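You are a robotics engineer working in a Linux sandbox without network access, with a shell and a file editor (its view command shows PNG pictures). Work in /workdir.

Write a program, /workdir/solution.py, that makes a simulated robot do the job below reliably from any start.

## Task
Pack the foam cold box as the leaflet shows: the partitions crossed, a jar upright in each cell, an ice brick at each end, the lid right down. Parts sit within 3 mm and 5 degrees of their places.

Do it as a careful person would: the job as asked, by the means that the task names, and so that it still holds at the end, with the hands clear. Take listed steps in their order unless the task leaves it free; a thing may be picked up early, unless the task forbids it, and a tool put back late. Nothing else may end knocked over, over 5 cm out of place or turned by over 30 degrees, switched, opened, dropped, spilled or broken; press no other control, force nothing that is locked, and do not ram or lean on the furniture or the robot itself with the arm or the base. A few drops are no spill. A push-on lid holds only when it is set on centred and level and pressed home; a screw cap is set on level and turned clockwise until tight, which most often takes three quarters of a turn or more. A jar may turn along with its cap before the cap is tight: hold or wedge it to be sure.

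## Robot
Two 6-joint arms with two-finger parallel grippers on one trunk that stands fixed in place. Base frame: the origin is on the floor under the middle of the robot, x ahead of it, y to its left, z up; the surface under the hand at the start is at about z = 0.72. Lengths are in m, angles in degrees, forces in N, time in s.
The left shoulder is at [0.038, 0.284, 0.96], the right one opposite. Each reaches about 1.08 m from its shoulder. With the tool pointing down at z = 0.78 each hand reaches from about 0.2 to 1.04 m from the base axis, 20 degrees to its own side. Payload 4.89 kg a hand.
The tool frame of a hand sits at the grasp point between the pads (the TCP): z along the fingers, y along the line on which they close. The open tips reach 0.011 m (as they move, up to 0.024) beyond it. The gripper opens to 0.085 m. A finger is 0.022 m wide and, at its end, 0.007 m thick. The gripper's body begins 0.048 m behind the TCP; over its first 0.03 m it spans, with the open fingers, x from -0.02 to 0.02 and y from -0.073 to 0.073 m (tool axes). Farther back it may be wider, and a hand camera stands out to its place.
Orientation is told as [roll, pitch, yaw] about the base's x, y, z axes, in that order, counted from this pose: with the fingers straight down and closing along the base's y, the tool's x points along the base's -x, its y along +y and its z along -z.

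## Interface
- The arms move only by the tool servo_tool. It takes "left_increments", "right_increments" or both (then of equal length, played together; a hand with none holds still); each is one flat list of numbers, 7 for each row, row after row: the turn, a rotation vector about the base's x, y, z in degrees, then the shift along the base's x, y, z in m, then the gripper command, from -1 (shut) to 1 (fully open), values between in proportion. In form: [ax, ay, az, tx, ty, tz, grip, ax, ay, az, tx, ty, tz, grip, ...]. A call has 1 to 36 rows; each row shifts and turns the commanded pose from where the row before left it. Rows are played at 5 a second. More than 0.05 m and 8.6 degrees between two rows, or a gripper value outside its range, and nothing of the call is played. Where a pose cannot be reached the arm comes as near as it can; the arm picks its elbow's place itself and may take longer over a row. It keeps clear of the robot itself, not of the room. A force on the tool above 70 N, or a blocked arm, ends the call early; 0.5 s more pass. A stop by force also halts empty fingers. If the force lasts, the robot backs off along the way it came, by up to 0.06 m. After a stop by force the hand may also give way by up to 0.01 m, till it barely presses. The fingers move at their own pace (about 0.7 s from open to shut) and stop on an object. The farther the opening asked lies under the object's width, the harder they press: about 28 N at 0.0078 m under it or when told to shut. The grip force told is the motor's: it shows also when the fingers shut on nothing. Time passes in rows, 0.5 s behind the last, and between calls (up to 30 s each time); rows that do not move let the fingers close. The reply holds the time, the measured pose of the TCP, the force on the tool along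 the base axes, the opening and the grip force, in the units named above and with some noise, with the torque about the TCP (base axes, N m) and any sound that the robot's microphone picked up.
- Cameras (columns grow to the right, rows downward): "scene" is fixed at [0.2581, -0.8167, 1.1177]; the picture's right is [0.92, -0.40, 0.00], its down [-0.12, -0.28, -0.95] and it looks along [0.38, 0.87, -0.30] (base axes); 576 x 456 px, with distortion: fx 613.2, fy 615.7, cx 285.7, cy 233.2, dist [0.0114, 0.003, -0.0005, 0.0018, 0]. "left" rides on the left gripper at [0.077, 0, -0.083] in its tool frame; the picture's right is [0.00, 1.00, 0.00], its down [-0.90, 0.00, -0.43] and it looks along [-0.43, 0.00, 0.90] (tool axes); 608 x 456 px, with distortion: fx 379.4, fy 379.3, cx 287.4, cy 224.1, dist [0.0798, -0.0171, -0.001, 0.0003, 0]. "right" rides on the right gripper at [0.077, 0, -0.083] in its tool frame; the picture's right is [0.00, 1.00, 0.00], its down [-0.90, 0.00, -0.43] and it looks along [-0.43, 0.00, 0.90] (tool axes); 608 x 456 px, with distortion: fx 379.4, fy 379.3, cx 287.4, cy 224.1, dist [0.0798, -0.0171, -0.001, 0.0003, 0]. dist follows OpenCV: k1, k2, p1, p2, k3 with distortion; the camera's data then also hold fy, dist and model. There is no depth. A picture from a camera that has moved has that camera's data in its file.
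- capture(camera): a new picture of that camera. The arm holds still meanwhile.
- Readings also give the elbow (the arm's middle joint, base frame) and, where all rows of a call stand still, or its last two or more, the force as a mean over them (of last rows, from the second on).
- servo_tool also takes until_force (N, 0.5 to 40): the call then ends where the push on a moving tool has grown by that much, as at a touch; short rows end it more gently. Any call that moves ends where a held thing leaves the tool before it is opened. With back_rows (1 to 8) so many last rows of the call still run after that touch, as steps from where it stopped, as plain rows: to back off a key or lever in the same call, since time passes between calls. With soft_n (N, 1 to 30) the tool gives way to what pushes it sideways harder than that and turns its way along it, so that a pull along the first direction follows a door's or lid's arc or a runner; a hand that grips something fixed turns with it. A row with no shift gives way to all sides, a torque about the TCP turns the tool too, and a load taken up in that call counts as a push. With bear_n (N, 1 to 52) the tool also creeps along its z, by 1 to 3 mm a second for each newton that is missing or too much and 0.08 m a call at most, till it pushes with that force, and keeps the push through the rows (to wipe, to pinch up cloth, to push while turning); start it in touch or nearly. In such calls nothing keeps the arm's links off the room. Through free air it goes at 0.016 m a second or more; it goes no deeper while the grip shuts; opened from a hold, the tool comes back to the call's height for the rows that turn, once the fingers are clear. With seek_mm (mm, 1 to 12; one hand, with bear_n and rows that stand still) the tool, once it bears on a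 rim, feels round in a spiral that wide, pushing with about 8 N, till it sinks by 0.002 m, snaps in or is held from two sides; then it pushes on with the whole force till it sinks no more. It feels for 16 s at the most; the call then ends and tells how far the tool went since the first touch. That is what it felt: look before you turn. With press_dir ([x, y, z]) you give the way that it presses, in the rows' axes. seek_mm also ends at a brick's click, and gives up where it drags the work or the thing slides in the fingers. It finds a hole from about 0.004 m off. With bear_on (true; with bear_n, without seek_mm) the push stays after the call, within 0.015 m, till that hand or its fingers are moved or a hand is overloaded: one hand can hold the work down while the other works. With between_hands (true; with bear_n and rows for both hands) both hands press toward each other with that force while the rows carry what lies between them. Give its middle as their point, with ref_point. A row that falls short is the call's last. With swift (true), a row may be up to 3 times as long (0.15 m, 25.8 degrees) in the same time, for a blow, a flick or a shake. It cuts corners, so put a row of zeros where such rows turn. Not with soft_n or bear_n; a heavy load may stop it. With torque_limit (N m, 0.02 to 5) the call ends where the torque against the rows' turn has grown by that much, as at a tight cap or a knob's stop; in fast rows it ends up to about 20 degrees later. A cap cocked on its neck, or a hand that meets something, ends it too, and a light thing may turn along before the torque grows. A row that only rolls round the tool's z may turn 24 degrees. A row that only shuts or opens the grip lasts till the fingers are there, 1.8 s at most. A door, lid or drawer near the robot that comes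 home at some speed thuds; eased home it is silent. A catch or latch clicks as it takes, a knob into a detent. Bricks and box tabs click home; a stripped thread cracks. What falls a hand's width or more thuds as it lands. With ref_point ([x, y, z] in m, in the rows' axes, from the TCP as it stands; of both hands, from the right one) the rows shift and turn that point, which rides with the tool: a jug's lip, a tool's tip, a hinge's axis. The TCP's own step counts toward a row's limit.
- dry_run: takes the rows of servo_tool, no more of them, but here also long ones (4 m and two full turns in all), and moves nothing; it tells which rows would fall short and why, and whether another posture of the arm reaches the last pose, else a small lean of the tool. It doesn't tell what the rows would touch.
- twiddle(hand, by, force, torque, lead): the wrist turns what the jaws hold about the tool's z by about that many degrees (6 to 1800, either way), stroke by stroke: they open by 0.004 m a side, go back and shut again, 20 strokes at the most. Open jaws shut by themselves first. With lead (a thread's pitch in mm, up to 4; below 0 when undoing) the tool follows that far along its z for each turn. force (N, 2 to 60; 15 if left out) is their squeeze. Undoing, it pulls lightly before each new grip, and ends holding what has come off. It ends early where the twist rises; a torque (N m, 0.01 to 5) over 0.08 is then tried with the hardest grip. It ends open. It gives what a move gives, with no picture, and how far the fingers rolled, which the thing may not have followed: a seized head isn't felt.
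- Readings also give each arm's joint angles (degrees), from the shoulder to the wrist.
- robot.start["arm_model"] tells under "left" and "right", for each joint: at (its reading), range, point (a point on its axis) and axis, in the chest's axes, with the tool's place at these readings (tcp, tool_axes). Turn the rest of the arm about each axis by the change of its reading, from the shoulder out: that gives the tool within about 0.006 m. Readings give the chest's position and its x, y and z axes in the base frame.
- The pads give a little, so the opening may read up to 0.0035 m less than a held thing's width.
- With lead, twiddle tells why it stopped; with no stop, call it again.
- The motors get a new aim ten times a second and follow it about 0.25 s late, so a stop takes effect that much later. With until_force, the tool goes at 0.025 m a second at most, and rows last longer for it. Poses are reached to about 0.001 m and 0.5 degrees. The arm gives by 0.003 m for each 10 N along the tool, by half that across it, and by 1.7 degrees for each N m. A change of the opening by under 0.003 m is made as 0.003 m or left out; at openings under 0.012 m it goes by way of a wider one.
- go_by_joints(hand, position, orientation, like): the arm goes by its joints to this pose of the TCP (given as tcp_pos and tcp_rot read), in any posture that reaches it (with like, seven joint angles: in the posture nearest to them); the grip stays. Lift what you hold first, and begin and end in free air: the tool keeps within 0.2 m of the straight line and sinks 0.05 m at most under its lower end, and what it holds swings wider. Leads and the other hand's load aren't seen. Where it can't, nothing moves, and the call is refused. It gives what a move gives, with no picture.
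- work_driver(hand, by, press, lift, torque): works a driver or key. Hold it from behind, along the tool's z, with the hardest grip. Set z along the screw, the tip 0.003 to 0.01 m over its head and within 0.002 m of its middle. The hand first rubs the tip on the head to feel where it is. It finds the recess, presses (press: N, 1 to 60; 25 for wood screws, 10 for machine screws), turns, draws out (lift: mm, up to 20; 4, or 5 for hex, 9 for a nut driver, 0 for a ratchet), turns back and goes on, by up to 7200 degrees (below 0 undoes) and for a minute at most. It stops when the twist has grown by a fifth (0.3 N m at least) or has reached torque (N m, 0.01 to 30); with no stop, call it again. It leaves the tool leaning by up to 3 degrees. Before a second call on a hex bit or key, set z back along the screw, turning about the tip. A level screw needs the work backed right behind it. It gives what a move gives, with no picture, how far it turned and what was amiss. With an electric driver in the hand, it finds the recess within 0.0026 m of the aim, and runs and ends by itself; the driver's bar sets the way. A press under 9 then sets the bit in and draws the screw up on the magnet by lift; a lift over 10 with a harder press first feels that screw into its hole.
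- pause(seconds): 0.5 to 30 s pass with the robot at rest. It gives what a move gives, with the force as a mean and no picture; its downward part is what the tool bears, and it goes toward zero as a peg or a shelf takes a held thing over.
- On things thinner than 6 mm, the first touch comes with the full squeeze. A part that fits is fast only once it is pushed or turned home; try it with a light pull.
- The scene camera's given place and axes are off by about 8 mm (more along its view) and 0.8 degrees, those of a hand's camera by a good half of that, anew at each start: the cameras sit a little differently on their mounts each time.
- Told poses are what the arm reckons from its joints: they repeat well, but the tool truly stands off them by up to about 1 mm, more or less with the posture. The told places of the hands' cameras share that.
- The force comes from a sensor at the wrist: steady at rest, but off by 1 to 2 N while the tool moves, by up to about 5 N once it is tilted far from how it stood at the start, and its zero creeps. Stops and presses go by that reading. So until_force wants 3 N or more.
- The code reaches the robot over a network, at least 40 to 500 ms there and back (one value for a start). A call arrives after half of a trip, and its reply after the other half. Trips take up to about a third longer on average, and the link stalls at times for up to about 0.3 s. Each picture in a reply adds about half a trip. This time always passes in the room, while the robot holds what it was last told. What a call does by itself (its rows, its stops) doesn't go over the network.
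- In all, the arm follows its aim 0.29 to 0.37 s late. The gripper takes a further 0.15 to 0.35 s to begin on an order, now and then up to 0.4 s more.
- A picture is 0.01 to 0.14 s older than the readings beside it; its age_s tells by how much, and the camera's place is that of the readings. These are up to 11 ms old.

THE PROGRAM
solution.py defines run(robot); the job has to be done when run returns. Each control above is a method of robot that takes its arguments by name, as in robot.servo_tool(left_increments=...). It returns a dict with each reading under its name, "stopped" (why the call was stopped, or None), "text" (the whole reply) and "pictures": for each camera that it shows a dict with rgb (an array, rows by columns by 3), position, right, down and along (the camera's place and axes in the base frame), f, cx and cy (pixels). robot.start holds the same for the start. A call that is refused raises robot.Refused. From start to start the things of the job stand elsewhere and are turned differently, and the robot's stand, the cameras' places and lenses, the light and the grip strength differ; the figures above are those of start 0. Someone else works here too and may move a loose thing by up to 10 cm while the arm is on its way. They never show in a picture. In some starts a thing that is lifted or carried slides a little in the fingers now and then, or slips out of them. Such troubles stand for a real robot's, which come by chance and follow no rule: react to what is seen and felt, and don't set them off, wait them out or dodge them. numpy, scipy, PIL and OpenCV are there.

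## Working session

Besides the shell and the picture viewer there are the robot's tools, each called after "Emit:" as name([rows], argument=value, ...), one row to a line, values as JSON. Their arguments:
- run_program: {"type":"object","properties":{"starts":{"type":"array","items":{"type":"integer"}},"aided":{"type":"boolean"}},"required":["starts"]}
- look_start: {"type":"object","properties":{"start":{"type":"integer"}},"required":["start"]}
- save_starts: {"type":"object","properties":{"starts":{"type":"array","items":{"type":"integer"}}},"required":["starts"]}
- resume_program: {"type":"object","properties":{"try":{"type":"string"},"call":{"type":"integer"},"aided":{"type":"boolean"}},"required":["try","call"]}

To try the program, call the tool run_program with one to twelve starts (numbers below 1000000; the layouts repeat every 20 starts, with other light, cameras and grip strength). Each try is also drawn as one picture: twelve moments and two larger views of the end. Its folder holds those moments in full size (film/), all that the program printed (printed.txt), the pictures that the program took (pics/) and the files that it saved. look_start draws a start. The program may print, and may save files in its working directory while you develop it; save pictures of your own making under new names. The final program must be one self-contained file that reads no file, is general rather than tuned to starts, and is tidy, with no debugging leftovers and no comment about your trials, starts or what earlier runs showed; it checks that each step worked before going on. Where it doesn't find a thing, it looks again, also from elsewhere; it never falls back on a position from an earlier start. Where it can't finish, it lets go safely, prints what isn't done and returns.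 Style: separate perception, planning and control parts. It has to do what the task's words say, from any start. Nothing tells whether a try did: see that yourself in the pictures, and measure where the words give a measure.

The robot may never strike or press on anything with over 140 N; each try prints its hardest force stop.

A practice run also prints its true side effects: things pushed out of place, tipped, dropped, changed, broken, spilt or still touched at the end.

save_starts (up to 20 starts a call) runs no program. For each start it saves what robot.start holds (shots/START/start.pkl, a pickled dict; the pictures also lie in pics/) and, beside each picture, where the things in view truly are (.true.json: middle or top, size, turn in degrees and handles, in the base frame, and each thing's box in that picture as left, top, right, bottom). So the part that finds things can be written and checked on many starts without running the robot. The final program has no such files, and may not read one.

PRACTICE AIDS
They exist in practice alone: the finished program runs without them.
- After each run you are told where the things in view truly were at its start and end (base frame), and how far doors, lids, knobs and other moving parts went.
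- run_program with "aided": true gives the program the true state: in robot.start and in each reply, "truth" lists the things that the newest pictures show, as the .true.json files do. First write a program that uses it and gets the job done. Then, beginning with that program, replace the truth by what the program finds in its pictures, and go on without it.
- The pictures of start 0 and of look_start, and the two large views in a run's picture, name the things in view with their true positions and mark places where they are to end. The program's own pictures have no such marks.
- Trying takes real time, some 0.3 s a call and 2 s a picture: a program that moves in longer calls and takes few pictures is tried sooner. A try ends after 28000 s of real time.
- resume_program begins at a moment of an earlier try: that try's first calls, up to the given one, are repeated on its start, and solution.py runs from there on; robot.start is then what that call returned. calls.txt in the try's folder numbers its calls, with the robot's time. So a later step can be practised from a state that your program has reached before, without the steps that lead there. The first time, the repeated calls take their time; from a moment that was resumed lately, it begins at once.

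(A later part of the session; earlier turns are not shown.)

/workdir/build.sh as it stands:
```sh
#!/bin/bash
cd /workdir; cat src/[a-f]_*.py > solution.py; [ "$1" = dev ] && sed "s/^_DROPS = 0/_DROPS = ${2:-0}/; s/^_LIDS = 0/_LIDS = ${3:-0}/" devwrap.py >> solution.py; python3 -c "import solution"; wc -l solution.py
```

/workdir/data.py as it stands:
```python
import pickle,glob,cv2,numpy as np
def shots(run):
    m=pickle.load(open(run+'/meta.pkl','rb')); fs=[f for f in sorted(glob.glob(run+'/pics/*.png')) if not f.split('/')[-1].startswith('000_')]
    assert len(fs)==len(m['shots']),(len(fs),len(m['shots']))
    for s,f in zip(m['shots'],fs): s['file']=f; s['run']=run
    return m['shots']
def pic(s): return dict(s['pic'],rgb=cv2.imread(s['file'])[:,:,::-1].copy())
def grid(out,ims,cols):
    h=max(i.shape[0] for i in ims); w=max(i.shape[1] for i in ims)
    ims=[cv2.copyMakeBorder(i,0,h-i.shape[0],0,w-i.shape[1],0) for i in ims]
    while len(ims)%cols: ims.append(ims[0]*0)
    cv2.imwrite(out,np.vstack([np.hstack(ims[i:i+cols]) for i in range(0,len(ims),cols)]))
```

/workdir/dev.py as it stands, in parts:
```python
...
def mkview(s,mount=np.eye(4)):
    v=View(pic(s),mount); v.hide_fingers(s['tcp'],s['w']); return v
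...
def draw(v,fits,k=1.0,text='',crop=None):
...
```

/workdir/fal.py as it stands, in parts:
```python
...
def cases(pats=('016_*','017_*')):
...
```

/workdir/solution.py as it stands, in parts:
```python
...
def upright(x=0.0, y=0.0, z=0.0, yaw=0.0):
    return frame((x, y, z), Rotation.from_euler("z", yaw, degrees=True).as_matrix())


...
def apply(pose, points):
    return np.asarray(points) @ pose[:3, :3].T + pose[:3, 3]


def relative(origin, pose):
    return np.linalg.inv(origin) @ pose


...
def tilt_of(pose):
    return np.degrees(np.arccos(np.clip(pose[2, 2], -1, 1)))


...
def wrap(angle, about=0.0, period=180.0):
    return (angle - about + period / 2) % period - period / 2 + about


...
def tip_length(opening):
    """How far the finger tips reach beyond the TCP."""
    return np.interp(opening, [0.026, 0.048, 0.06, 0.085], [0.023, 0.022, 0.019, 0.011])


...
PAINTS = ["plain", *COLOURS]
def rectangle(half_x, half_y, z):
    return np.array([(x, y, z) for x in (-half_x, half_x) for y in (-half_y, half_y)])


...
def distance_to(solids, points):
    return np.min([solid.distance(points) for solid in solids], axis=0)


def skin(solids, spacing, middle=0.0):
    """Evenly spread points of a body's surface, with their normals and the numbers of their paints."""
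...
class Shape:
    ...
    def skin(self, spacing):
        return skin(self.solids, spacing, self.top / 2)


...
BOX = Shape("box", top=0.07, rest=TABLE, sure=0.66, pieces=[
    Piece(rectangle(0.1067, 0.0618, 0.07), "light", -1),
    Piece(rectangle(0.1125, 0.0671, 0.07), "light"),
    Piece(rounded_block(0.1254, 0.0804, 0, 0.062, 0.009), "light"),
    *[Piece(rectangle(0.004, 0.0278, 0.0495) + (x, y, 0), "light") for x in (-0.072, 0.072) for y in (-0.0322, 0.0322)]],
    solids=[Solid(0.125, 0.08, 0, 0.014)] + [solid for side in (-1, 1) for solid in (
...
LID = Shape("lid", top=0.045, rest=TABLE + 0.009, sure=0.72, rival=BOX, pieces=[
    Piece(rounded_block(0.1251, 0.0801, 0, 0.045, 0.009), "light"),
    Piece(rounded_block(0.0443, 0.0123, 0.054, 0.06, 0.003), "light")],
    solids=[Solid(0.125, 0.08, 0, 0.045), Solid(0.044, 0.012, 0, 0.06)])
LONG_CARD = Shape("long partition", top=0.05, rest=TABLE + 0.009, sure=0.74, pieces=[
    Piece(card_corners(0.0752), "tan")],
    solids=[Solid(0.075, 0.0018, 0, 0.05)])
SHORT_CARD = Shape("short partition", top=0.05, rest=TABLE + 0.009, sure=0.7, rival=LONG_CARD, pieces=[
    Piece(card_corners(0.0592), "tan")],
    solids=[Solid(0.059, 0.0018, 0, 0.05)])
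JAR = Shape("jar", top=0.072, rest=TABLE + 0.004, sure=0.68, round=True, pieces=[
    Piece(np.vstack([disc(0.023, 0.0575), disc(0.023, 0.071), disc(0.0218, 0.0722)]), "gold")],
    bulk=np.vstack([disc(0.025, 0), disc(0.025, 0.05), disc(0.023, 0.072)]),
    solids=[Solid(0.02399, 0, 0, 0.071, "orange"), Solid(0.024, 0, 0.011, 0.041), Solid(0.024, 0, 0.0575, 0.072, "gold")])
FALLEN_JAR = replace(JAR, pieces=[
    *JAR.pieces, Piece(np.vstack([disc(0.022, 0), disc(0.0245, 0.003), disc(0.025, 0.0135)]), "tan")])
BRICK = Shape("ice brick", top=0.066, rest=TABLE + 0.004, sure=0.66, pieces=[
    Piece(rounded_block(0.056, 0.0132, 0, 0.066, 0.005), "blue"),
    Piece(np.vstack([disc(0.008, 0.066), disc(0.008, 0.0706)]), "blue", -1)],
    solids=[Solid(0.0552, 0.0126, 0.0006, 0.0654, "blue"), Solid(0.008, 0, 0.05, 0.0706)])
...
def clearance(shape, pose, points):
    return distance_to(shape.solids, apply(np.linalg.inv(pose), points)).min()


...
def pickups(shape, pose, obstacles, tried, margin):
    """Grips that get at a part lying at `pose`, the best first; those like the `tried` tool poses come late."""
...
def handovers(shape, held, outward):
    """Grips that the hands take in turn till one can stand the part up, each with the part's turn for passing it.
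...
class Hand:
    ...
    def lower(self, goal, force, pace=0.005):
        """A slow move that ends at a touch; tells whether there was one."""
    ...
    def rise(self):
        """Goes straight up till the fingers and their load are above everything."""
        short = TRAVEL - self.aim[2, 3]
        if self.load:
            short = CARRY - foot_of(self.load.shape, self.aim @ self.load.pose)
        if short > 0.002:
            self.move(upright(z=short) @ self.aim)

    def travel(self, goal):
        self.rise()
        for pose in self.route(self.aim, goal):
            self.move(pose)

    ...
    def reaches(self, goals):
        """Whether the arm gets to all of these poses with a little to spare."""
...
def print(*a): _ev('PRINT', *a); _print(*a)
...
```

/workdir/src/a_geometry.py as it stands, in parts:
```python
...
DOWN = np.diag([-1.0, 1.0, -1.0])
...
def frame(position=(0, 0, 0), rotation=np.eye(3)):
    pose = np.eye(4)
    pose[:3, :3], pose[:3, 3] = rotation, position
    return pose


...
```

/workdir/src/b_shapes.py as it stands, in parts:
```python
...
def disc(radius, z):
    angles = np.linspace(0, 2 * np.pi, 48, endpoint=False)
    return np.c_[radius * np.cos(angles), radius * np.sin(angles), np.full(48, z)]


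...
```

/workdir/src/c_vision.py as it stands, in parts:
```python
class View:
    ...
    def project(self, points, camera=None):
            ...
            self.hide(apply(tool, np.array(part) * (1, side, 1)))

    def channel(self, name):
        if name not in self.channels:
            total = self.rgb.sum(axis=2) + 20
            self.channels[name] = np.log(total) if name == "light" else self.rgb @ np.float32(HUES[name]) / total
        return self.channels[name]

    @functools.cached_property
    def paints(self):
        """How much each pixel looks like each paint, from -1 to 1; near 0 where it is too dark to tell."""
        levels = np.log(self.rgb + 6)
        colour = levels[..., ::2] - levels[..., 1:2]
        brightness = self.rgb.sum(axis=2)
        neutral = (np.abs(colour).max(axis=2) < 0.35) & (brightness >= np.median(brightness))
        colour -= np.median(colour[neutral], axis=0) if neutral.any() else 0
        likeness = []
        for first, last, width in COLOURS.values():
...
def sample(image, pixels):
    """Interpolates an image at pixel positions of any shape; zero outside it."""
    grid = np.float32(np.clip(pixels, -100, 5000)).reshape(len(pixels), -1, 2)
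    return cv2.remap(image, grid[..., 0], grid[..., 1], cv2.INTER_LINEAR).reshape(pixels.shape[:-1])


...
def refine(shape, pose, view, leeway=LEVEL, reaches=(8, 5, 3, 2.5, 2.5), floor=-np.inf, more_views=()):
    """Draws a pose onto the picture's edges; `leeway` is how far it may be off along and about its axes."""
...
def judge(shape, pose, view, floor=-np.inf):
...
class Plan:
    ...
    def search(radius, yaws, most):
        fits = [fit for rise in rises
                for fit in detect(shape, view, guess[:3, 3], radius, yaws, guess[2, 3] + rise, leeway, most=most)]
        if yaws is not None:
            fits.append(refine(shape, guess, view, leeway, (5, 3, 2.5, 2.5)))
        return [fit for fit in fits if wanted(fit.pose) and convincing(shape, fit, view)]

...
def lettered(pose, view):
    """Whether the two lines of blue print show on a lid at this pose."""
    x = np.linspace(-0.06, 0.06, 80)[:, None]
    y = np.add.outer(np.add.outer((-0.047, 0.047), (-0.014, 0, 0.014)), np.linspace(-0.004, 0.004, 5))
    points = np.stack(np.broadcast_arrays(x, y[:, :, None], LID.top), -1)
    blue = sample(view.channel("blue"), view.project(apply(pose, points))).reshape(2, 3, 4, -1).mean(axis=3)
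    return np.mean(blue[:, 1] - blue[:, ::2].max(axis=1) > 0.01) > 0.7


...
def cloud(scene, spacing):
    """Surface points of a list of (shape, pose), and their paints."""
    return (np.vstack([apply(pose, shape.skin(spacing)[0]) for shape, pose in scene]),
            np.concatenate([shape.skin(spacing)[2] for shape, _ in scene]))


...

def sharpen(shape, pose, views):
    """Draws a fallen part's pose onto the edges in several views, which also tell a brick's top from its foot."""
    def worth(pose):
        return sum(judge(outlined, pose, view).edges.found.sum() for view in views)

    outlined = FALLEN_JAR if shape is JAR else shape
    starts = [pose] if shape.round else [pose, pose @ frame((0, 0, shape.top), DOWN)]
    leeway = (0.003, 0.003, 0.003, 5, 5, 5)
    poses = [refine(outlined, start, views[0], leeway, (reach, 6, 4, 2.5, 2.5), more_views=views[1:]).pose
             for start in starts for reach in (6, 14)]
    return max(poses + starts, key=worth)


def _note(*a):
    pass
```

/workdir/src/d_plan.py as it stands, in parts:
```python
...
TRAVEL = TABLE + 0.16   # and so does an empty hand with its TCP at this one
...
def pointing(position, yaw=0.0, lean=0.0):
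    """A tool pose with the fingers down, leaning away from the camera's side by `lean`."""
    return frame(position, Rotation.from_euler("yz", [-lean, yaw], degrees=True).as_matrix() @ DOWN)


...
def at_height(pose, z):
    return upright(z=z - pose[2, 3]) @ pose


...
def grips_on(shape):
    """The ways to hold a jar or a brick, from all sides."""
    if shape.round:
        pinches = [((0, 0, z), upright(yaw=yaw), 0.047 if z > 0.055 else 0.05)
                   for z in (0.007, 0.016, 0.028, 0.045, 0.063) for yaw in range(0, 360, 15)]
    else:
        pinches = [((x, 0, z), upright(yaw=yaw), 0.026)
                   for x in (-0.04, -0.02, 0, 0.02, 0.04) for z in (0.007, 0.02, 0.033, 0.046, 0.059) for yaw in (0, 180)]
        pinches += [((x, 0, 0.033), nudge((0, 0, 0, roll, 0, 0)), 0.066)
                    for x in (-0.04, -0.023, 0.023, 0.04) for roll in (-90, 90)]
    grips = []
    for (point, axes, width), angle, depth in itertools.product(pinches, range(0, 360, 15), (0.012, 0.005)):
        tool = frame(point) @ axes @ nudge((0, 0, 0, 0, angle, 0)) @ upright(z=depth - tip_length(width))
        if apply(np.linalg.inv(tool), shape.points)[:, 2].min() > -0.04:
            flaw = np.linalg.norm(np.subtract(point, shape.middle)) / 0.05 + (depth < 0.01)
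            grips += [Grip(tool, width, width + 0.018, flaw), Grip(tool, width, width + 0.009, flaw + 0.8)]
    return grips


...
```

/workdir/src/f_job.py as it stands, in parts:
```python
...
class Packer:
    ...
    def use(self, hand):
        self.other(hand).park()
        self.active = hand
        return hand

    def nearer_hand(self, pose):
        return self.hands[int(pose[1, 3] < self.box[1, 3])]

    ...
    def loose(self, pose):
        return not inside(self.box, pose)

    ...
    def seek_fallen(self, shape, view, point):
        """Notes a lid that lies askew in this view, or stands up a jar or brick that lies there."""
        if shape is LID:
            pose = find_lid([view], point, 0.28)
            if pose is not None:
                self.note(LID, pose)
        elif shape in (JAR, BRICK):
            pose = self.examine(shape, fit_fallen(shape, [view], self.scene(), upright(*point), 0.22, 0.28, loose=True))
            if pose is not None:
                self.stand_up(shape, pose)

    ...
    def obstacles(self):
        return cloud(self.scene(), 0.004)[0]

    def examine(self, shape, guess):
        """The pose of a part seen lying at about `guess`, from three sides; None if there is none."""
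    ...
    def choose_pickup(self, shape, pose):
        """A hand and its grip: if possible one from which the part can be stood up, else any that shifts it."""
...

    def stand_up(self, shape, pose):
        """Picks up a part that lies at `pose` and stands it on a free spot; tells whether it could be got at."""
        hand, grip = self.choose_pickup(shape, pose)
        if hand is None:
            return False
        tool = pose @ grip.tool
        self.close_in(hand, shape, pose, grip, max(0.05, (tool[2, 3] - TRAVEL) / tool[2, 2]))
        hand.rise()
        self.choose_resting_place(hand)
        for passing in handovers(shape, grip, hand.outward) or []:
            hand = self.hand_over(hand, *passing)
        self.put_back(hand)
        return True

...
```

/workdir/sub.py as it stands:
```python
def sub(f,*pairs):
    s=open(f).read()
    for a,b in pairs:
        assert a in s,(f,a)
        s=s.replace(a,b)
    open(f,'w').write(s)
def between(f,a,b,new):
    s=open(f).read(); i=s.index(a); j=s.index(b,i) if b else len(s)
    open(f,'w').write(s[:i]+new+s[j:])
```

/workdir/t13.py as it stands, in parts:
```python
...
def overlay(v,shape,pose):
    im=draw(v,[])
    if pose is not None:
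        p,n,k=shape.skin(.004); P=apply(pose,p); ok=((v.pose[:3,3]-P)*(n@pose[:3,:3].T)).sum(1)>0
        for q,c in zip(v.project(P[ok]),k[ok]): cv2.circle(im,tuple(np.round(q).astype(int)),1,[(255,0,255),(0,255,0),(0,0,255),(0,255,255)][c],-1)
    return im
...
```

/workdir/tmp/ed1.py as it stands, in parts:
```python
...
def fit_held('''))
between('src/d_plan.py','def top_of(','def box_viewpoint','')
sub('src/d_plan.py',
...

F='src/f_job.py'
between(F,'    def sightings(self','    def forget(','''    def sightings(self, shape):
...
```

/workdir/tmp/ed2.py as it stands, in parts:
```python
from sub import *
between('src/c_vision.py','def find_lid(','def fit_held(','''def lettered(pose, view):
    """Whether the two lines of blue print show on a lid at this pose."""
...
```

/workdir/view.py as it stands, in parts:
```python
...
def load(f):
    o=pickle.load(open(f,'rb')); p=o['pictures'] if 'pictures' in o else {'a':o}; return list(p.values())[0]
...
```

View /workdir/tmp/a.png

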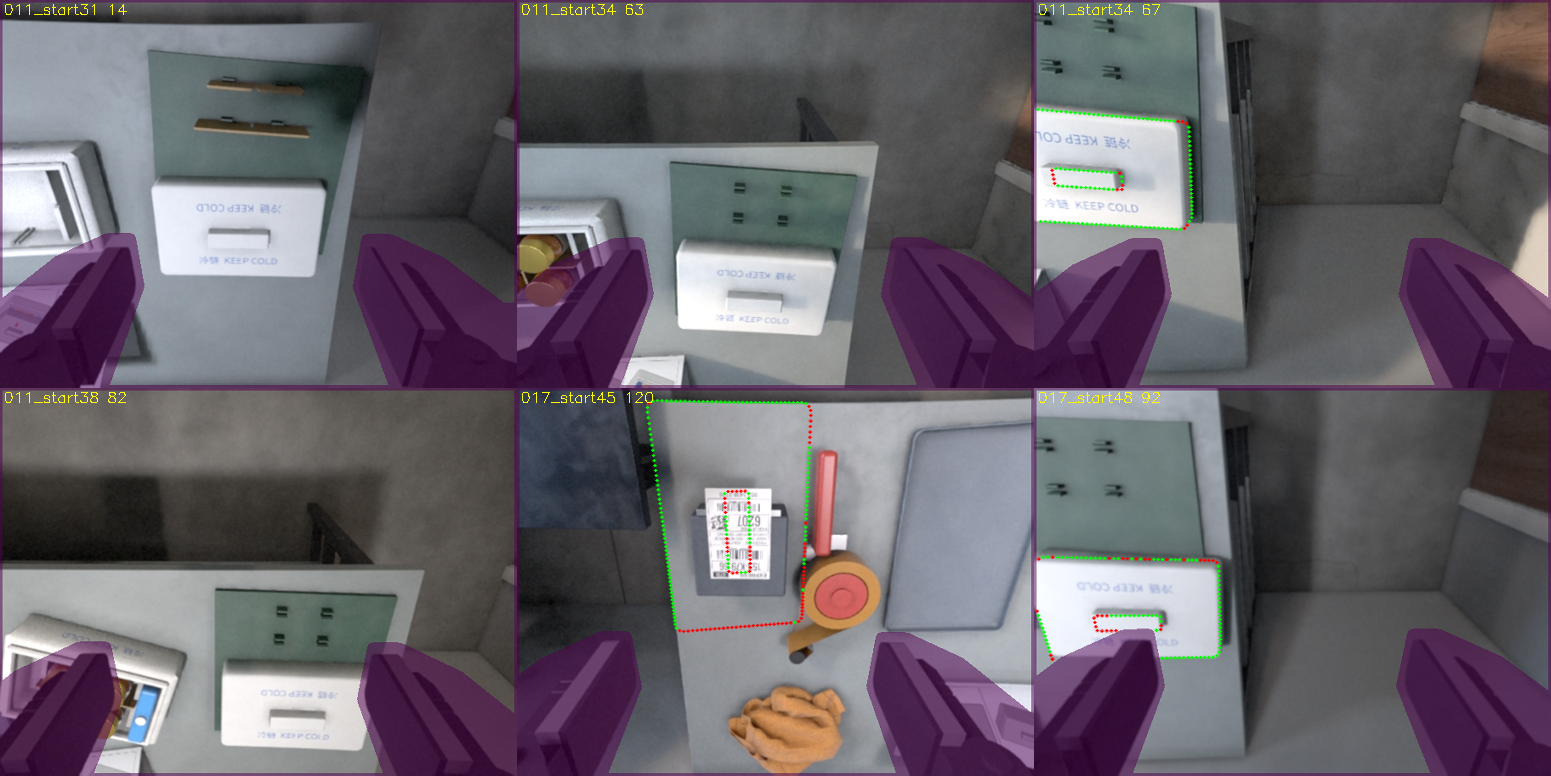

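```bash
cd /workdir && cat > tmp/ed3.py <<'EOF'
from sub import *
sub('src/c_vision.py',('''    blue = sample(view.channel("blue"), view.project(apply(pose, points))).reshape(2, 3, 4, -1).mean(axis=3)
    return np.mean(blue[:, 1] - blue[:, ::2].max(axis=1) > 0.01) > 0.7''',
'''    pixels = view.project(apply(pose, points))
    blue, light = (sample(view.channel(name), pixels).reshape(2, 3, 4, -1).mean(axis=3) for name in ("blue", "light"))
    return np.mean((blue[:, 1] - blue[:, ::2].max(axis=1) > 0.01) & (light.max(axis=1) - light[:, 1] < 0.5)) > 0.7'''))
EOF
PYTHONPATH=. python3 tmp/ed3.py; ./build.sh >/dev/null; OMP_NUM_THREADS=1 python3 t26.py pairs | grep -c err; cat > t29.py <<'EOF'
import glob,pickle,sys,time,re
from fal import cases,tpose,mkview,draw,grid,overlay
import fal
import solution as S
from solution import *
M={s.name:s for s in (BOX,LID,JAR,BRICK,SHORT_CARD,LONG_CARD)}
ims=[]
for c in cases():
    f='tmp/pose_%s_%d.pkl'%(c['run'],c['k'])
    if not glob.glob(f) or not re.search(sys.argv[1],f): continue
    pose=pickle.load(open(f,'rb')); sh=M[c['shape'].name]; sc=[(M[a.name],p) for a,p in c['scene'] if a.name!=sh.name or np.linalg.norm(apply(p,sh.middle)-apply(pose,sh.middle))>.02]
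    ob=cloud(sc,.004)[0]; out='%s %d %s tilt %.0f self %.4f'%(c['run'],c['k'],sh.name,tilt_of(pose),clearance(sh,pose,ob))
    for m in (.001,-.002):
        G=list(itertools.islice(pickups(sh,pose,ob,[],m),80)); out+=' | %d'%len(G)
        for o in (-1,1):
            H=[(i,g,handovers(sh,g,o)) for i,g in enumerate(G[:30])]; H=[h for h in H if h[2] is not None]
            if H: i,g,h=H[0]; out+=' #%d lean %.0f sl %.0f w%.3f/%.3f h%d'%(i,180-tilt_of(pose@g.tool),g.slant,g.width,g.opening,len(h))
        if G: break
    print(out,flush=True)
    if len(sys.argv)>2: ims+=[overlay(mkview(s,s['mount']),c['shape'],pose)[60:400,100:500] for s in c['Q']]
if ims: grid('tmp/a.png',ims[:12],3)
EOF
python3 t29.py .
```

```text
25
016_start38 37 jar tilt 60 self -0.0023 | 80 #0 lean 5 sl 60 w0.050/0.068 h1 #0 lean 5 sl 60 w0.050/0.068 h1
016_start38 79 jar tilt 92 self 0.0112 | 42 #0 lean 14 sl 90 w0.050/0.068 h1 #0 lean 14 sl 90 w0.050/0.068 h1
016_start42 89 ice brick tilt 89 self 0.1278 | 36 #0 lean 1 sl 90 w0.066/0.084 h1
016_start42 93 ice brick tilt 92 self 0.0979 | 80 #1 lean 4 sl 90 w0.066/0.084 h1 #0 lean 4 sl 90 w0.066/0.084 h1
016_start42 98 ice brick tilt 89 self 0.0529 | 72 #10 lean 1 sl 90 w0.066/0.084 h1 #0 lean 1 sl 90 w0.066/0.084 h1
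016_start42 102 ice brick tilt 90 self 0.0959 | 80 #0 lean 4 sl 90 w0.066/0.084 h1 #2 lean 4 sl 90 w0.066/0.084 h1
016_start42 108 ice brick tilt 90 self 0.0552 | 62 #0 lean 0 sl 90 w0.066/0.084 h1 #2 lean 0 sl 90 w0.066/0.084 h1
016_start42 115 ice brick tilt 88 self 0.1383 | 80 #4 lean 8 sl 90 w0.066/0.084 h1 #0 lean 8 sl 90 w0.066/0.084 h1
016_start42 129 ice brick tilt 90 self 0.0650 | 66 #4 lean 0 sl 90 w0.066/0.084 h1 #0 lean 0 sl 90 w0.066/0.084 h1
016_start42 134 ice brick tilt 80 self 0.1415 | 50 #5 lean 12 sl 90 w0.066/0.084 h1 #0 lean 12 sl 90 w0.066/0.084 h1
016_start42 146 ice brick tilt 91 self 0.1276 | 36 #0 lean 1 sl 90 w0.066/0.084 h1
016_start42 150 ice brick tilt 90 self 0.0993 | 80 #2 lean 5 sl 90 w0.066/0.084 h1 #0 lean 5 sl 90 w0.066/0.084 h1
016_start42 155 ice brick tilt 90 self 0.0625 | 72 #6 lean 0 sl 90 w0.066/0.084 h1 #0 lean 0 sl 90 w0.066/0.084 h1
016_start42 159 ice brick tilt 91 self 0.0967 | 80 #1 lean 5 sl 90 w0.066/0.084 h1 #0 lean 5 sl 90 w0.066/0.084 h1
016_start42 164 ice brick tilt 88 self 0.0687 | 72 #4 lean 2 sl 90 w0.066/0.084 h1 #0 lean 2 sl 90 w0.066/0.084 h1
016_start43 98 ice brick tilt 90 self 0.1788 | 80 #10 lean 1 sl 90 w0.066/0.084 h1 #0 lean 1 sl 90 w0.066/0.084 h1
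016_start43 110 ice brick tilt 86 self 0.1787 | 80 #10 lean 4 sl 90 w0.066/0.084 h1 #0 lean 4 sl 90 w0.066/0.084 h1
016_start43 129 ice brick tilt 89 self 0.1133 | 80 #0 lean 7 sl 90 w0.066/0.084 h1 #1 lean 7 sl 90 w0.066/0.084 h1
016_start43 134 ice brick tilt 92 self 0.0458 | 72 #10 lean 2 sl 90 w0.066/0.084 h1 #0 lean 2 sl 90 w0.066/0.084 h1
017_start44 76 ice brick tilt 18 self 0.0017 | 0 | 0
017_start45 63 jar tilt 53 self -0.0027 | 80 #0 lean 23 sl 30 w0.050/0.068 h0 #0 lean 23 sl 30 w0.050/0.068 h0
017_start45 70 jar tilt 162 self -0.0017 | 24 #0 lean 12 sl 165 w0.050/0.068 h2 #0 lean 12 sl 165 w0.050/0.068 h2
017_start46 89 jar tilt 92 self 0.0270 | 80 #0 lean 2 sl 90 w0.050/0.068 h1 #0 lean 2 sl 90 w0.050/0.068 h1
017_start46 118 jar tilt 92 self 0.0631 | 80 #0 lean 5 sl 90 w0.050/0.068 h1 #0 lean 5 sl 90 w0.050/0.068 h1
017_start46 141 ice brick tilt 90 self 0.0614 | 72 #10 lean 1 sl 90 w0.066/0.084 h1 #0 lean 1 sl 90 w0.066/0.084 h1
017_start49 64 ice brick tilt 89 self -0.0003 | 72 #0 lean 1 sl 90 w0.066/0.084 h1 #10 lean 1 sl 90 w0.066/0.084 h1
017_start49 87 ice brick tilt 89 self 0.0469 | 62 #4 lean 1 sl 90 w0.066/0.084 h1 #0 lean 1 sl 90 w0.066/0.084 h1
017_start51 43 jar tilt 179 self -0.0024 | 56 #0 lean 1 sl 180 w0.050/0.068 h2 #0 lean 1 sl 180 w0.050/0.068 h2
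017_start51 55 jar tilt 176 self -0.0009 | 80 #0 lean 4 sl 180 w0.050/0.068 h2 #0 lean 4 sl 180 w0.050/0.068 h2
017_start52 78 ice brick tilt 88 self 0.0093 | 58 #0 lean 6 sl 90 w0.066/0.084 h1 #1 lean 6 sl 90 w0.066/0.084 h1
017_start53 91 jar tilt 104 self 0.0788 | 80 #0 lean 3 sl 105 w0.050/0.068 h1 #0 lean 3 sl 105 w0.050/0.068 h1
```

```bash
cd /workdir && python3 t29.py 'start44|start45_70|start51_43' 1; python3 - <<'EOF'
from solution import *
import pickle
from data import shots
s=shots('runs/017_start44')[76]; print([(t['name'],t['centre'],t['yaw'],t['tilt']) for t in s['truth'] if t['name'].split()[-1] in('box','brick','jar')])
p=pickle.load(open('tmp/pose_017_start44_76.pkl','rb')); r=relative(s['box'],p); print(r.round(3), apply(r,rectangle(.056,.0132,0)).round(3), apply(r,rectangle(.056,.0132,.066)).round(3))
EOF
```

```text
017_start44 76 ice brick tilt 18 self 0.0017 | 0 | 0
017_start45 70 jar tilt 162 self -0.0017 | 24 #0 lean 12 sl 165 w0.050/0.068 h2 #0 lean 12 sl 165 w0.050/0.068 h2
017_start51 43 jar tilt 179 self -0.0024 | 56 #0 lean 1 sl 180 w0.050/0.068 h2 #0 lean 1 sl 180 w0.050/0.068 h2
[('foam cold box', [0.757, 0.06, 0.755], -83.0, 0), ('crab roe jar', [0.722, 0.091, 0.77], -76.0, 0), ('crab roe jar', [0.73, 0.022, 0.77], -76.0, 0), ('crab roe jar', [0.783, 0.098, 0.77], -70.0, 0), ('crab roe jar', [0.791, 0.03, 0.77], -76.0, 0), ('blue ice brick', [0.817, -0.078, 0.765], -83.0, 18), ('blue ice brick', [0.746, 0.15, 0.769], -83.0, 0)]
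[[-0.002 -0.949  0.315 -0.156]
 [ 1.    -0.005 -0.009 -0.043]
 [ 0.01   0.315  0.949  0.011]
 [ 0.     0.     0.     1.   ]] [[-0.144 -0.099  0.006]
 [-0.169 -0.099  0.014]
 [-0.144  0.013  0.007]
 [-0.169  0.013  0.015]] [[-0.123 -0.1    0.069]
 [-0.148 -0.1    0.077]
 [-0.123  0.012  0.07 ]
 [-0.148  0.012  0.078]]
```

View /workdir/tmp/a.png

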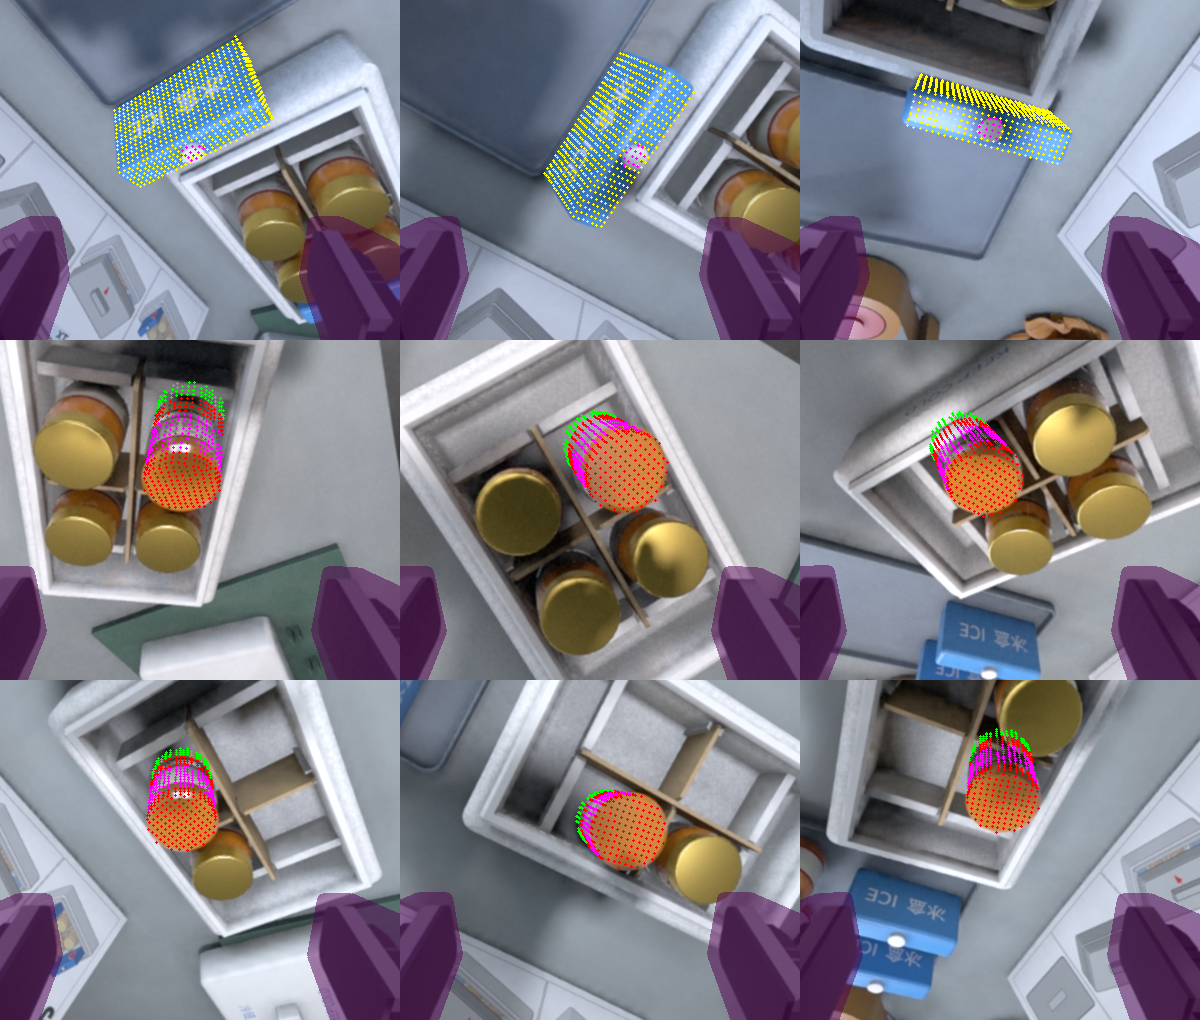

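```bash
cd /workdir && cat > t30.py <<'EOF'
from fal import *
ims=[]
for c in cases():
    f='tmp/pose_%s_%d.pkl'%(c['run'],c['k'])
    if not glob.glob(f) or c['shape'] is JAR: continue
    pose=pickle.load(open(f,'rb')); V=[mkview(s,s['mount']) for s in c['Q']]
    t=min([t for s in c['Q'] for t in s['truth'] if 'brick' in t['name']],key=lambda t:np.linalg.norm(apply(pose,BRICK.middle)-t['centre']))
    out='%s %d'%(c['run'],c['k'])
    for p in (pose,pose@frame((0,0,.066),DOWN)):
        d=apply(np.linalg.inv(p),t['centre'])[2]-.033
        cap=replace(BRICK,pieces=BRICK.pieces[1:]); pts=np.vstack([disc(.005,.0685),disc(.007,.069),disc(.003,.0706)])
        L=[np.mean(sample(v.channel('light'),v.project(apply(p,pts))[:,None])) for v in V]
        B=[np.mean(sample(v.channel('blue'),v.project(apply(p,pts))[:,None])) for v in V]
        out+=' | dz %4.1f all %d cap %d L %s B %s'%(d*1000,sum(judge(BRICK,p,v).edges.found.sum() for v in V),sum(judge(cap,p,v).edges.found.sum() for v in V),np.round(L,1),np.round(B,2))
    print(out)
    if c['k'] in (141,134,129,64):
        for v in V:
            m=v.project(apply(pose,BRICK.middle)).astype(int); im=draw(v,[judge(BRICK,pose,v)],k=1.5,text=c['run'][-2:]+' %d'%c['k'],crop=(max(m[0]-120,0),max(m[1]-100,0),m[0]+120,m[1]+100)); ims.append(im)
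grid('tmp/a.png',ims[:18],6 if 0 else 3*1+3*0)
EOF
python3 t30.py
```

```text
016_start42 89 | dz  2.3 all 263 cap 21 L [5.6 5.8 5.6] B [0.02 0.02 0.23] | dz -2.3 all 247 cap 5 L [5.7 5.5 4.1] B [0.29 0.18 0.27]
016_start42 93 | dz  2.4 all 225 cap 27 L [5.8 5.8 5.7] B [0.02 0.02 0.01] | dz -2.4 all 198 cap 0 L [5.5 5.1 5.5] B [0.23 0.08 0.25]
016_start42 98 | dz  2.1 all 237 cap 29 L [5.7 5.6 5.9] B [0.04 0.05 0.22] | dz -2.1 all 210 cap 2 L [5.6 5.1 4.8] B [0.12 0.06 0.22]
016_start42 102 | dz  2.4 all 286 cap 20 L [5.9 6.1 5.3] B [0.01 0.03 0.03] | dz -2.4 all 273 cap 7 L [5.4 3.8 5.2] B [0.2  0.13 0.23]
016_start42 108 | dz  2.7 all 227 cap 27 L [5.7 6.1 5.8] B [0.01 0.02 0.01] | dz -2.7 all 206 cap 6 L [5.6 5.3 5.6] B [0.17 0.03 0.26]
016_start42 115 | dz  2.1 all 300 cap 18 L [5.8 6.  5.3] B [0.03 0.1  0.05] | dz -2.1 all 288 cap 6 L [5.7 5.2 5.2] B [0.31 0.03 0.05]
016_start42 129 | dz  2.3 all 301 cap 27 L [5.7 5.9 5.9] B [0.03 0.01 0.05] | dz -2.3 all 280 cap 6 L [5.7 5.2 4.8] B [0.29 0.13 0.04]
016_start42 134 | dz  2.1 all 238 cap 42 L [5.9 5.6 5.7] B [0.01 0.03 0.02] | dz -2.1 all 196 cap 0 L [5.6 5.5 5.5] B [0.34 0.3  0.29]
016_start42 146 | dz  2.7 all 230 cap 13 L [5.8 6.  5.9] B [0.03 0.04 0.17] | dz -2.7 all 224 cap 7 L [5.5 5.5 5. ] B [0.21 0.03 0.16]
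016_start42 150 | dz  2.5 all 239 cap 26 L [5.7 5.8 5.8] B [0.01 0.01 0.01] | dz -2.5 all 220 cap 7 L [5.5 3.9 5.4] B [0.17 0.18 0.2 ]
016_start42 155 | dz  2.7 all 297 cap 25 L [5.7 6.  5.6] B [0.03 0.01 0.29] | dz -2.7 all 276 cap 4 L [5.6 5.6 4.2] B [0.26 0.16 0.29]
016_start42 159 | dz  2.8 all 219 cap 32 L [5.5 5.6 5.8] B [0.02 0.03 0.01] | dz -2.8 all 189 cap 2 L [5.5 4.2 5.5] B [0.2  0.21 0.23]
016_start42 164 | dz  1.7 all 227 cap 16 L [5.7 5.5 5.8] B [0.03 0.05 0.25] | dz -1.7 all 224 cap 13 L [4.8 4.6 4.9] B [0.06 0.06 0.25]
016_start43 98 | dz  2.4 all 304 cap 17 L [5.1 6.  5.1] B [-0.04  0.02  0.35] | dz -2.4 all 287 cap 0 L [5.8 5.6 3.8] B [0.3  0.17 0.19]
016_start43 110 | dz  1.3 all 206 cap 13 L [5.6 4.6 5.8] B [0.02 0.03 0.19] | dz -1.3 all 204 cap 11 L [5.7 5.3 4.8] B [0.19 0.08 0.22]
016_start43 129 | dz  1.8 all 302 cap 36 L [6.  6.2 5.1] B [0.04 0.08 0.03] | dz -1.8 all 272 cap 6 L [5.6 5.  5.6] B [0.25 0.08 0.23]
016_start43 134 | dz -3.1 all 207 cap 10 L [4.2 4.  5.8] B [0.13 0.17 0.32] | dz  3.1 all 215 cap 18 L [6.  6.1 5.8] B [0.05 0.04 0.04]
017_start44 76 | dz  3.4 all 269 cap 40 L [6.4 6.2 5.7] B [0.06 0.06 0.06] | dz -3.4 all 231 cap 2 L [5.6 5.7 4.8] B [0.44 0.41 0.29]
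017_start46 141 | dz -4.2 all 313 cap 12 L [4.7 5.5 5.9] B [0.2  0.04 0.31] | dz  4.2 all 314 cap 13 L [6.1 6.2 5.1] B [0.25 0.12 0.02]
017_start49 64 | dz  2.7 all 287 cap 9 L [5.8 5.5 5.2] B [ 0.29  0.24 -0.  ] | dz -2.7 all 286 cap 8 L [4.1 3.7 5.7] B [0.07 0.05 0.3 ]
017_start49 87 | dz  2.3 all 295 cap 27 L [6.  5.9 5.8] B [0.03 0.02 0.27] | dz -2.3 all 270 cap 2 L [5.6 5.5 4.1] B [0.21 0.21 0.27]
017_start52 78 | dz  2.9 all 296 cap 24 L [6.3 6.2 5.1] B [0.05 0.12 0.01] | dz -2.9 all 277 cap 5 L [5.6 4.9 5.6] B [0.09 0.07 0.35]
```

View /workdir/tmp/a.png

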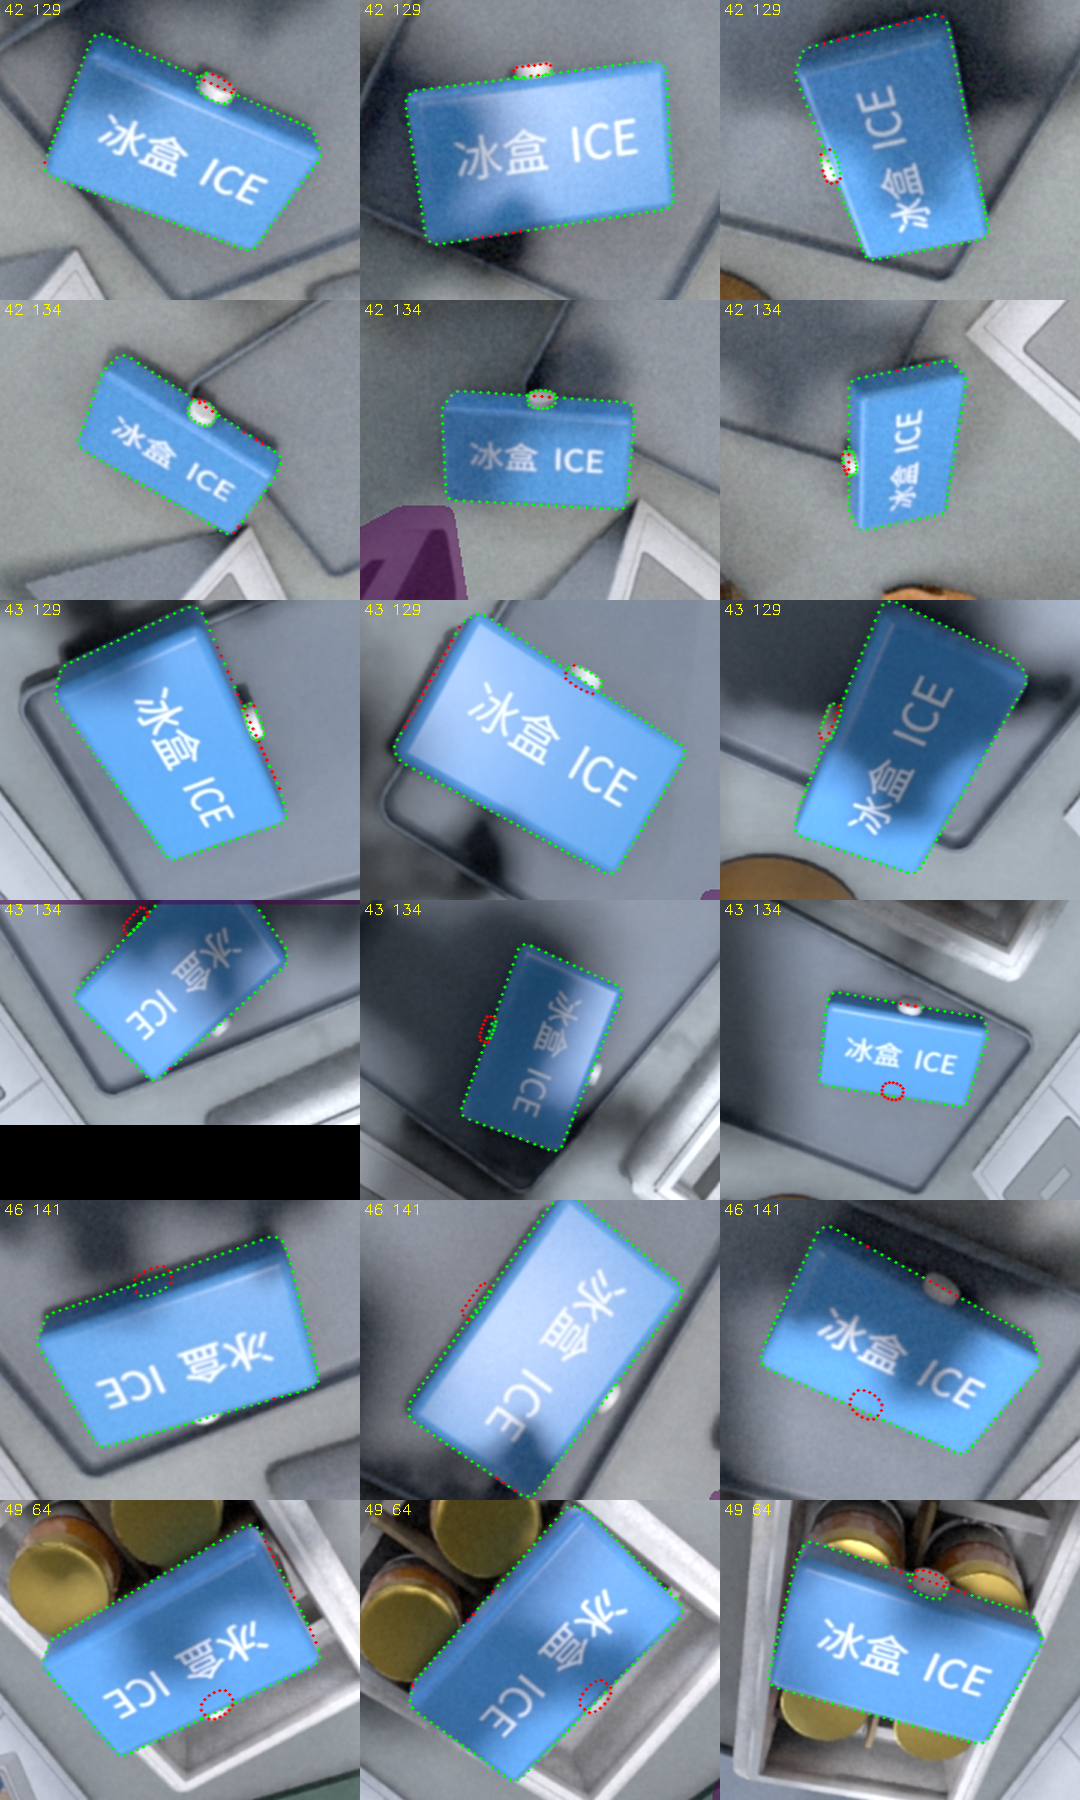

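```bash
cd /workdir && cat > tmp/ed4.py <<'EOF'
from sub import *
between('src/c_vision.py','def sharpen(','def _note','''def sharpen(shape, pose, views):
    """Draws a fallen part's pose onto the edges in several views, and tells a brick's top by its white cap."""
    def worth(pose):
        return sum(judge(outlined, pose, view).edges.found.sum() for view in views)

    def capped(pose):
        cap = apply(pose, disc(0.004, shape.top + 0.001))
        sights = [relative(pose, view.pose)[:3, 3] - (0, 0, shape.top) for view in views]
        blues = [sample(view.paints[PAINTS.index("blue")], view.project(cap)[:, None]).mean() for view in views]
        return -sum(max(sight[2] / np.linalg.norm(sight), 0) * blue for sight, blue in zip(sights, blues))

    outlined = FALLEN_JAR if shape is JAR else replace(shape, pieces=shape.pieces[:1])
    leeway = (0.003, 0.003, 0.003, 5, 5, 5)
    pose = max([pose] + [refine(outlined, pose, views[0], leeway, (reach, 6, 4, 2.5, 2.5), more_views=views[1:]).pose
                         for reach in (6, 14)], key=worth)
    return pose if shape.round else max(pose, pose @ frame((0, 0, shape.top), DOWN), key=capped)


''')
sub('src/d_plan.py',('for x in (-0.04, -0.02, 0, 0.02, 0.04) for z in (0.007, 0.02, 0.033, 0.046, 0.059) for yaw in (0, 180)]',
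 'for x in (-0.049, -0.036, -0.018, 0, 0.018, 0.036, 0.049)\n                   for z in (0.007, 0.02, 0.033, 0.046, 0.059) for yaw in (0, 180)]'),
 ('for x in (-0.04, -0.023, 0.023, 0.04) for roll','for x in (-0.049, -0.036, -0.023, 0.023, 0.036, 0.049) for roll'))
sub('src/f_job.py',('''        hand, grip = self.choose_pickup(shape, pose)
        if hand is None:
''','''        hand, grip = self.choose_pickup(shape, pose)
        if hand is None and self.loose(pose @ frame(shape.middle)):
            pose = self.examine(shape, self.drag(shape, pose))
            hand, grip = (None, None) if pose is None else self.choose_pickup(shape, pose)
        if hand is None:
'''),
('''    def stand_up(self''','''    def drag(self, shape, pose):
        """Draws a part away from what it lies against with the finger tips; gives where it should then be."""
        hand, points = self.use(self.nearer_hand(pose)), apply(pose, shape.skin(0.004)[0])
        top = points[points[:, 2] > points[:, 2].max() - 0.004].mean(axis=0)
        away = way_out(shape, pose, self.obstacles())
        if away is None:
            return None
        tool = pointing(top + (0, 0, tip_length(0)), wrap(np.degrees(np.arctan2(away[1], away[0]))))
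        if not hand.reaches([at_height(tool, TRAVEL), tool]):
            return None
        hand.rise()
        hand.opening = 0
        hand.travel(at_height(tool, TRAVEL))
        hand.lower(upright(z=-0.012) @ tool, 4)
        hand.lower(frame(0.028 * away) @ hand.aim, 15)
        hand.rise()
        return frame(0.028 * away) @ pose

    def stand_up(self'''))
sub('src/d_plan.py',('''@functools.cache
def handovers(''','''def way_out(shape, pose, obstacles):
    """The level direction that leads a part away from what it lies against; None if it lies free."""
    local = apply(np.linalg.inv(pose), obstacles)
    near = local[distance_to(shape.solids, local) < 0.02]
    if not len(near):
        return None
    slope = [np.mean(distance_to(shape.solids, near - 0.001 * axis) - distance_to(shape.solids, near + 0.001 * axis))
             for axis in pose[:2, :3]]
    return np.append(slope, 0) / (np.linalg.norm(slope) + 1e-12)


@functools.cache
def handovers('''))
EOF
PYTHONPATH=. python3 tmp/ed4.py; ./build.sh; cat > t31.py <<'EOF'
from fal import *
import solution as S
for c in cases():
    f='tmp/pose_%s_%d.pkl'%(c['run'],c['k'])
    if not glob.glob(f) or c['shape'] is JAR: continue
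    pose=pickle.load(open(f,'rb')); V=[mkview(s,s['mount']) for s in c['Q']]
    t=min([t for s in c['Q'] for t in s['truth'] if 'brick' in t['name']],key=lambda t:np.linalg.norm(apply(pose,BRICK.middle)-t['centre']))
    p=sharpen(BRICK,pose,V); pickle.dump(p,open(f,'wb'))
    sc=[(a,q) for a,q in c['scene'] if a is not BRICK or np.linalg.norm(apply(q,a.middle)-apply(p,a.middle))>.02]
    print(c['run'],c['k'],((apply(np.linalg.inv(p),t['centre'])-(0,0,.0353))*1000).round(1),S.way_out(S.BRICK,p,cloud(sc,.004)[0]))
EOF
python3 t31.py; time python3 t29.py 'start4[469]|start52'
```

```text
1772 solution.py
016_start42 89 [-0.1  1.2 -0.3] None
016_start42 93 [ 0.2 -0.4 -0.3] None
016_start42 98 [ 0.2  0.3 -0.1] None
016_start42 102 [-0.9 -0.5  0.1] None
016_start42 108 [-0.1  0.5  0.4] None
016_start42 115 [-0.4 -0.  -0.2] None
016_start42 129 [-0.6 -0.7 -0. ] None
016_start42 134 [ 0.2 -0.   0.1] None
016_start42 146 [ 0.4 -0.5  0.4] None
016_start42 150 [ 0.2 -0.2  0.2] None
016_start42 155 [-0.5 -0.1  0.4] None
016_start42 159 [0.6 0.1 0.5] None
016_start42 164 [-0.1 -0.6 -0.4] None
016_start43 98 [-0.6 -0.   0.1] None
016_start43 110 [-0.7  1.3 -1. ] None
016_start43 129 [-0.7  0.  -0.5] None
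016_start43 134 [-0.7 -1.3  0.8] None
017_start44 76 [-0.1 -0.6  1.1] [ 0.20737282 -0.97826199  0.        ]
017_start46 141 [-0.2 -0.6  1.9] None
017_start49 64 [-0.4  0.   0.4] [-0.12079668  0.99267726  0.        ]
017_start49 87 [ 0.  -0.1 -0. ] None
017_start52 78 [0.6 0.3 0.6] [ 0.7947886  -0.60688638  0.        ]
017_start44 76 ice brick tilt 18 self 0.0018 | 3 #0 lean 24 sl 15 w0.026/0.035 h0 #0 lean 24 sl 15 w0.026/0.035 h0
017_start46 89 jar tilt 92 self 0.0270 | 80 #0 lean 2 sl 90 w0.050/0.068 h1 #0 lean 2 sl 90 w0.050/0.068 h1
017_start46 118 jar tilt 92 self 0.0631 | 80 #0 lean 5 sl 90 w0.050/0.068 h1 #0 lean 5 sl 90 w0.050/0.068 h1
017_start46 141 ice brick tilt 90 self 0.0600 | 80 #0 lean 1 sl 90 w0.066/0.084 h1 #14 lean 1 sl 90 w0.066/0.084 h1
017_start49 64 ice brick tilt 89 self -0.0003 | 80 #0 lean 1 sl 90 w0.066/0.084 h1 #14 lean 1 sl 90 w0.066/0.084 h1
017_start49 87 ice brick tilt 89 self 0.0469 | 80 #6 lean 1 sl 90 w0.066/0.084 h1 #0 lean 1 sl 90 w0.066/0.084 h1
017_start52 78 ice brick tilt 88 self 0.0093 | 76 #0 lean 6 sl 90 w0.066/0.084 h1 #1 lean 6 sl 90 w0.066/0.084 h1
real	1m4.622s
user	1m3.755s
sys	0m0.241s
```

```bash
cd /workdir && PYTHONPATH=. python3 - <<'EOF'
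from sub import *
sub('src/f_job.py',("        elif shape in (JAR, BRICK):\n            pose = self.examine","        elif shape in (JAR, BRICK) and self.homes[JAR]:\n            pose = self.examine"))
EOF
./build.sh dev 2 3; python3 -m pyflakes solution.py 2>/dev/null | head
```

```text
1876 solution.py
```

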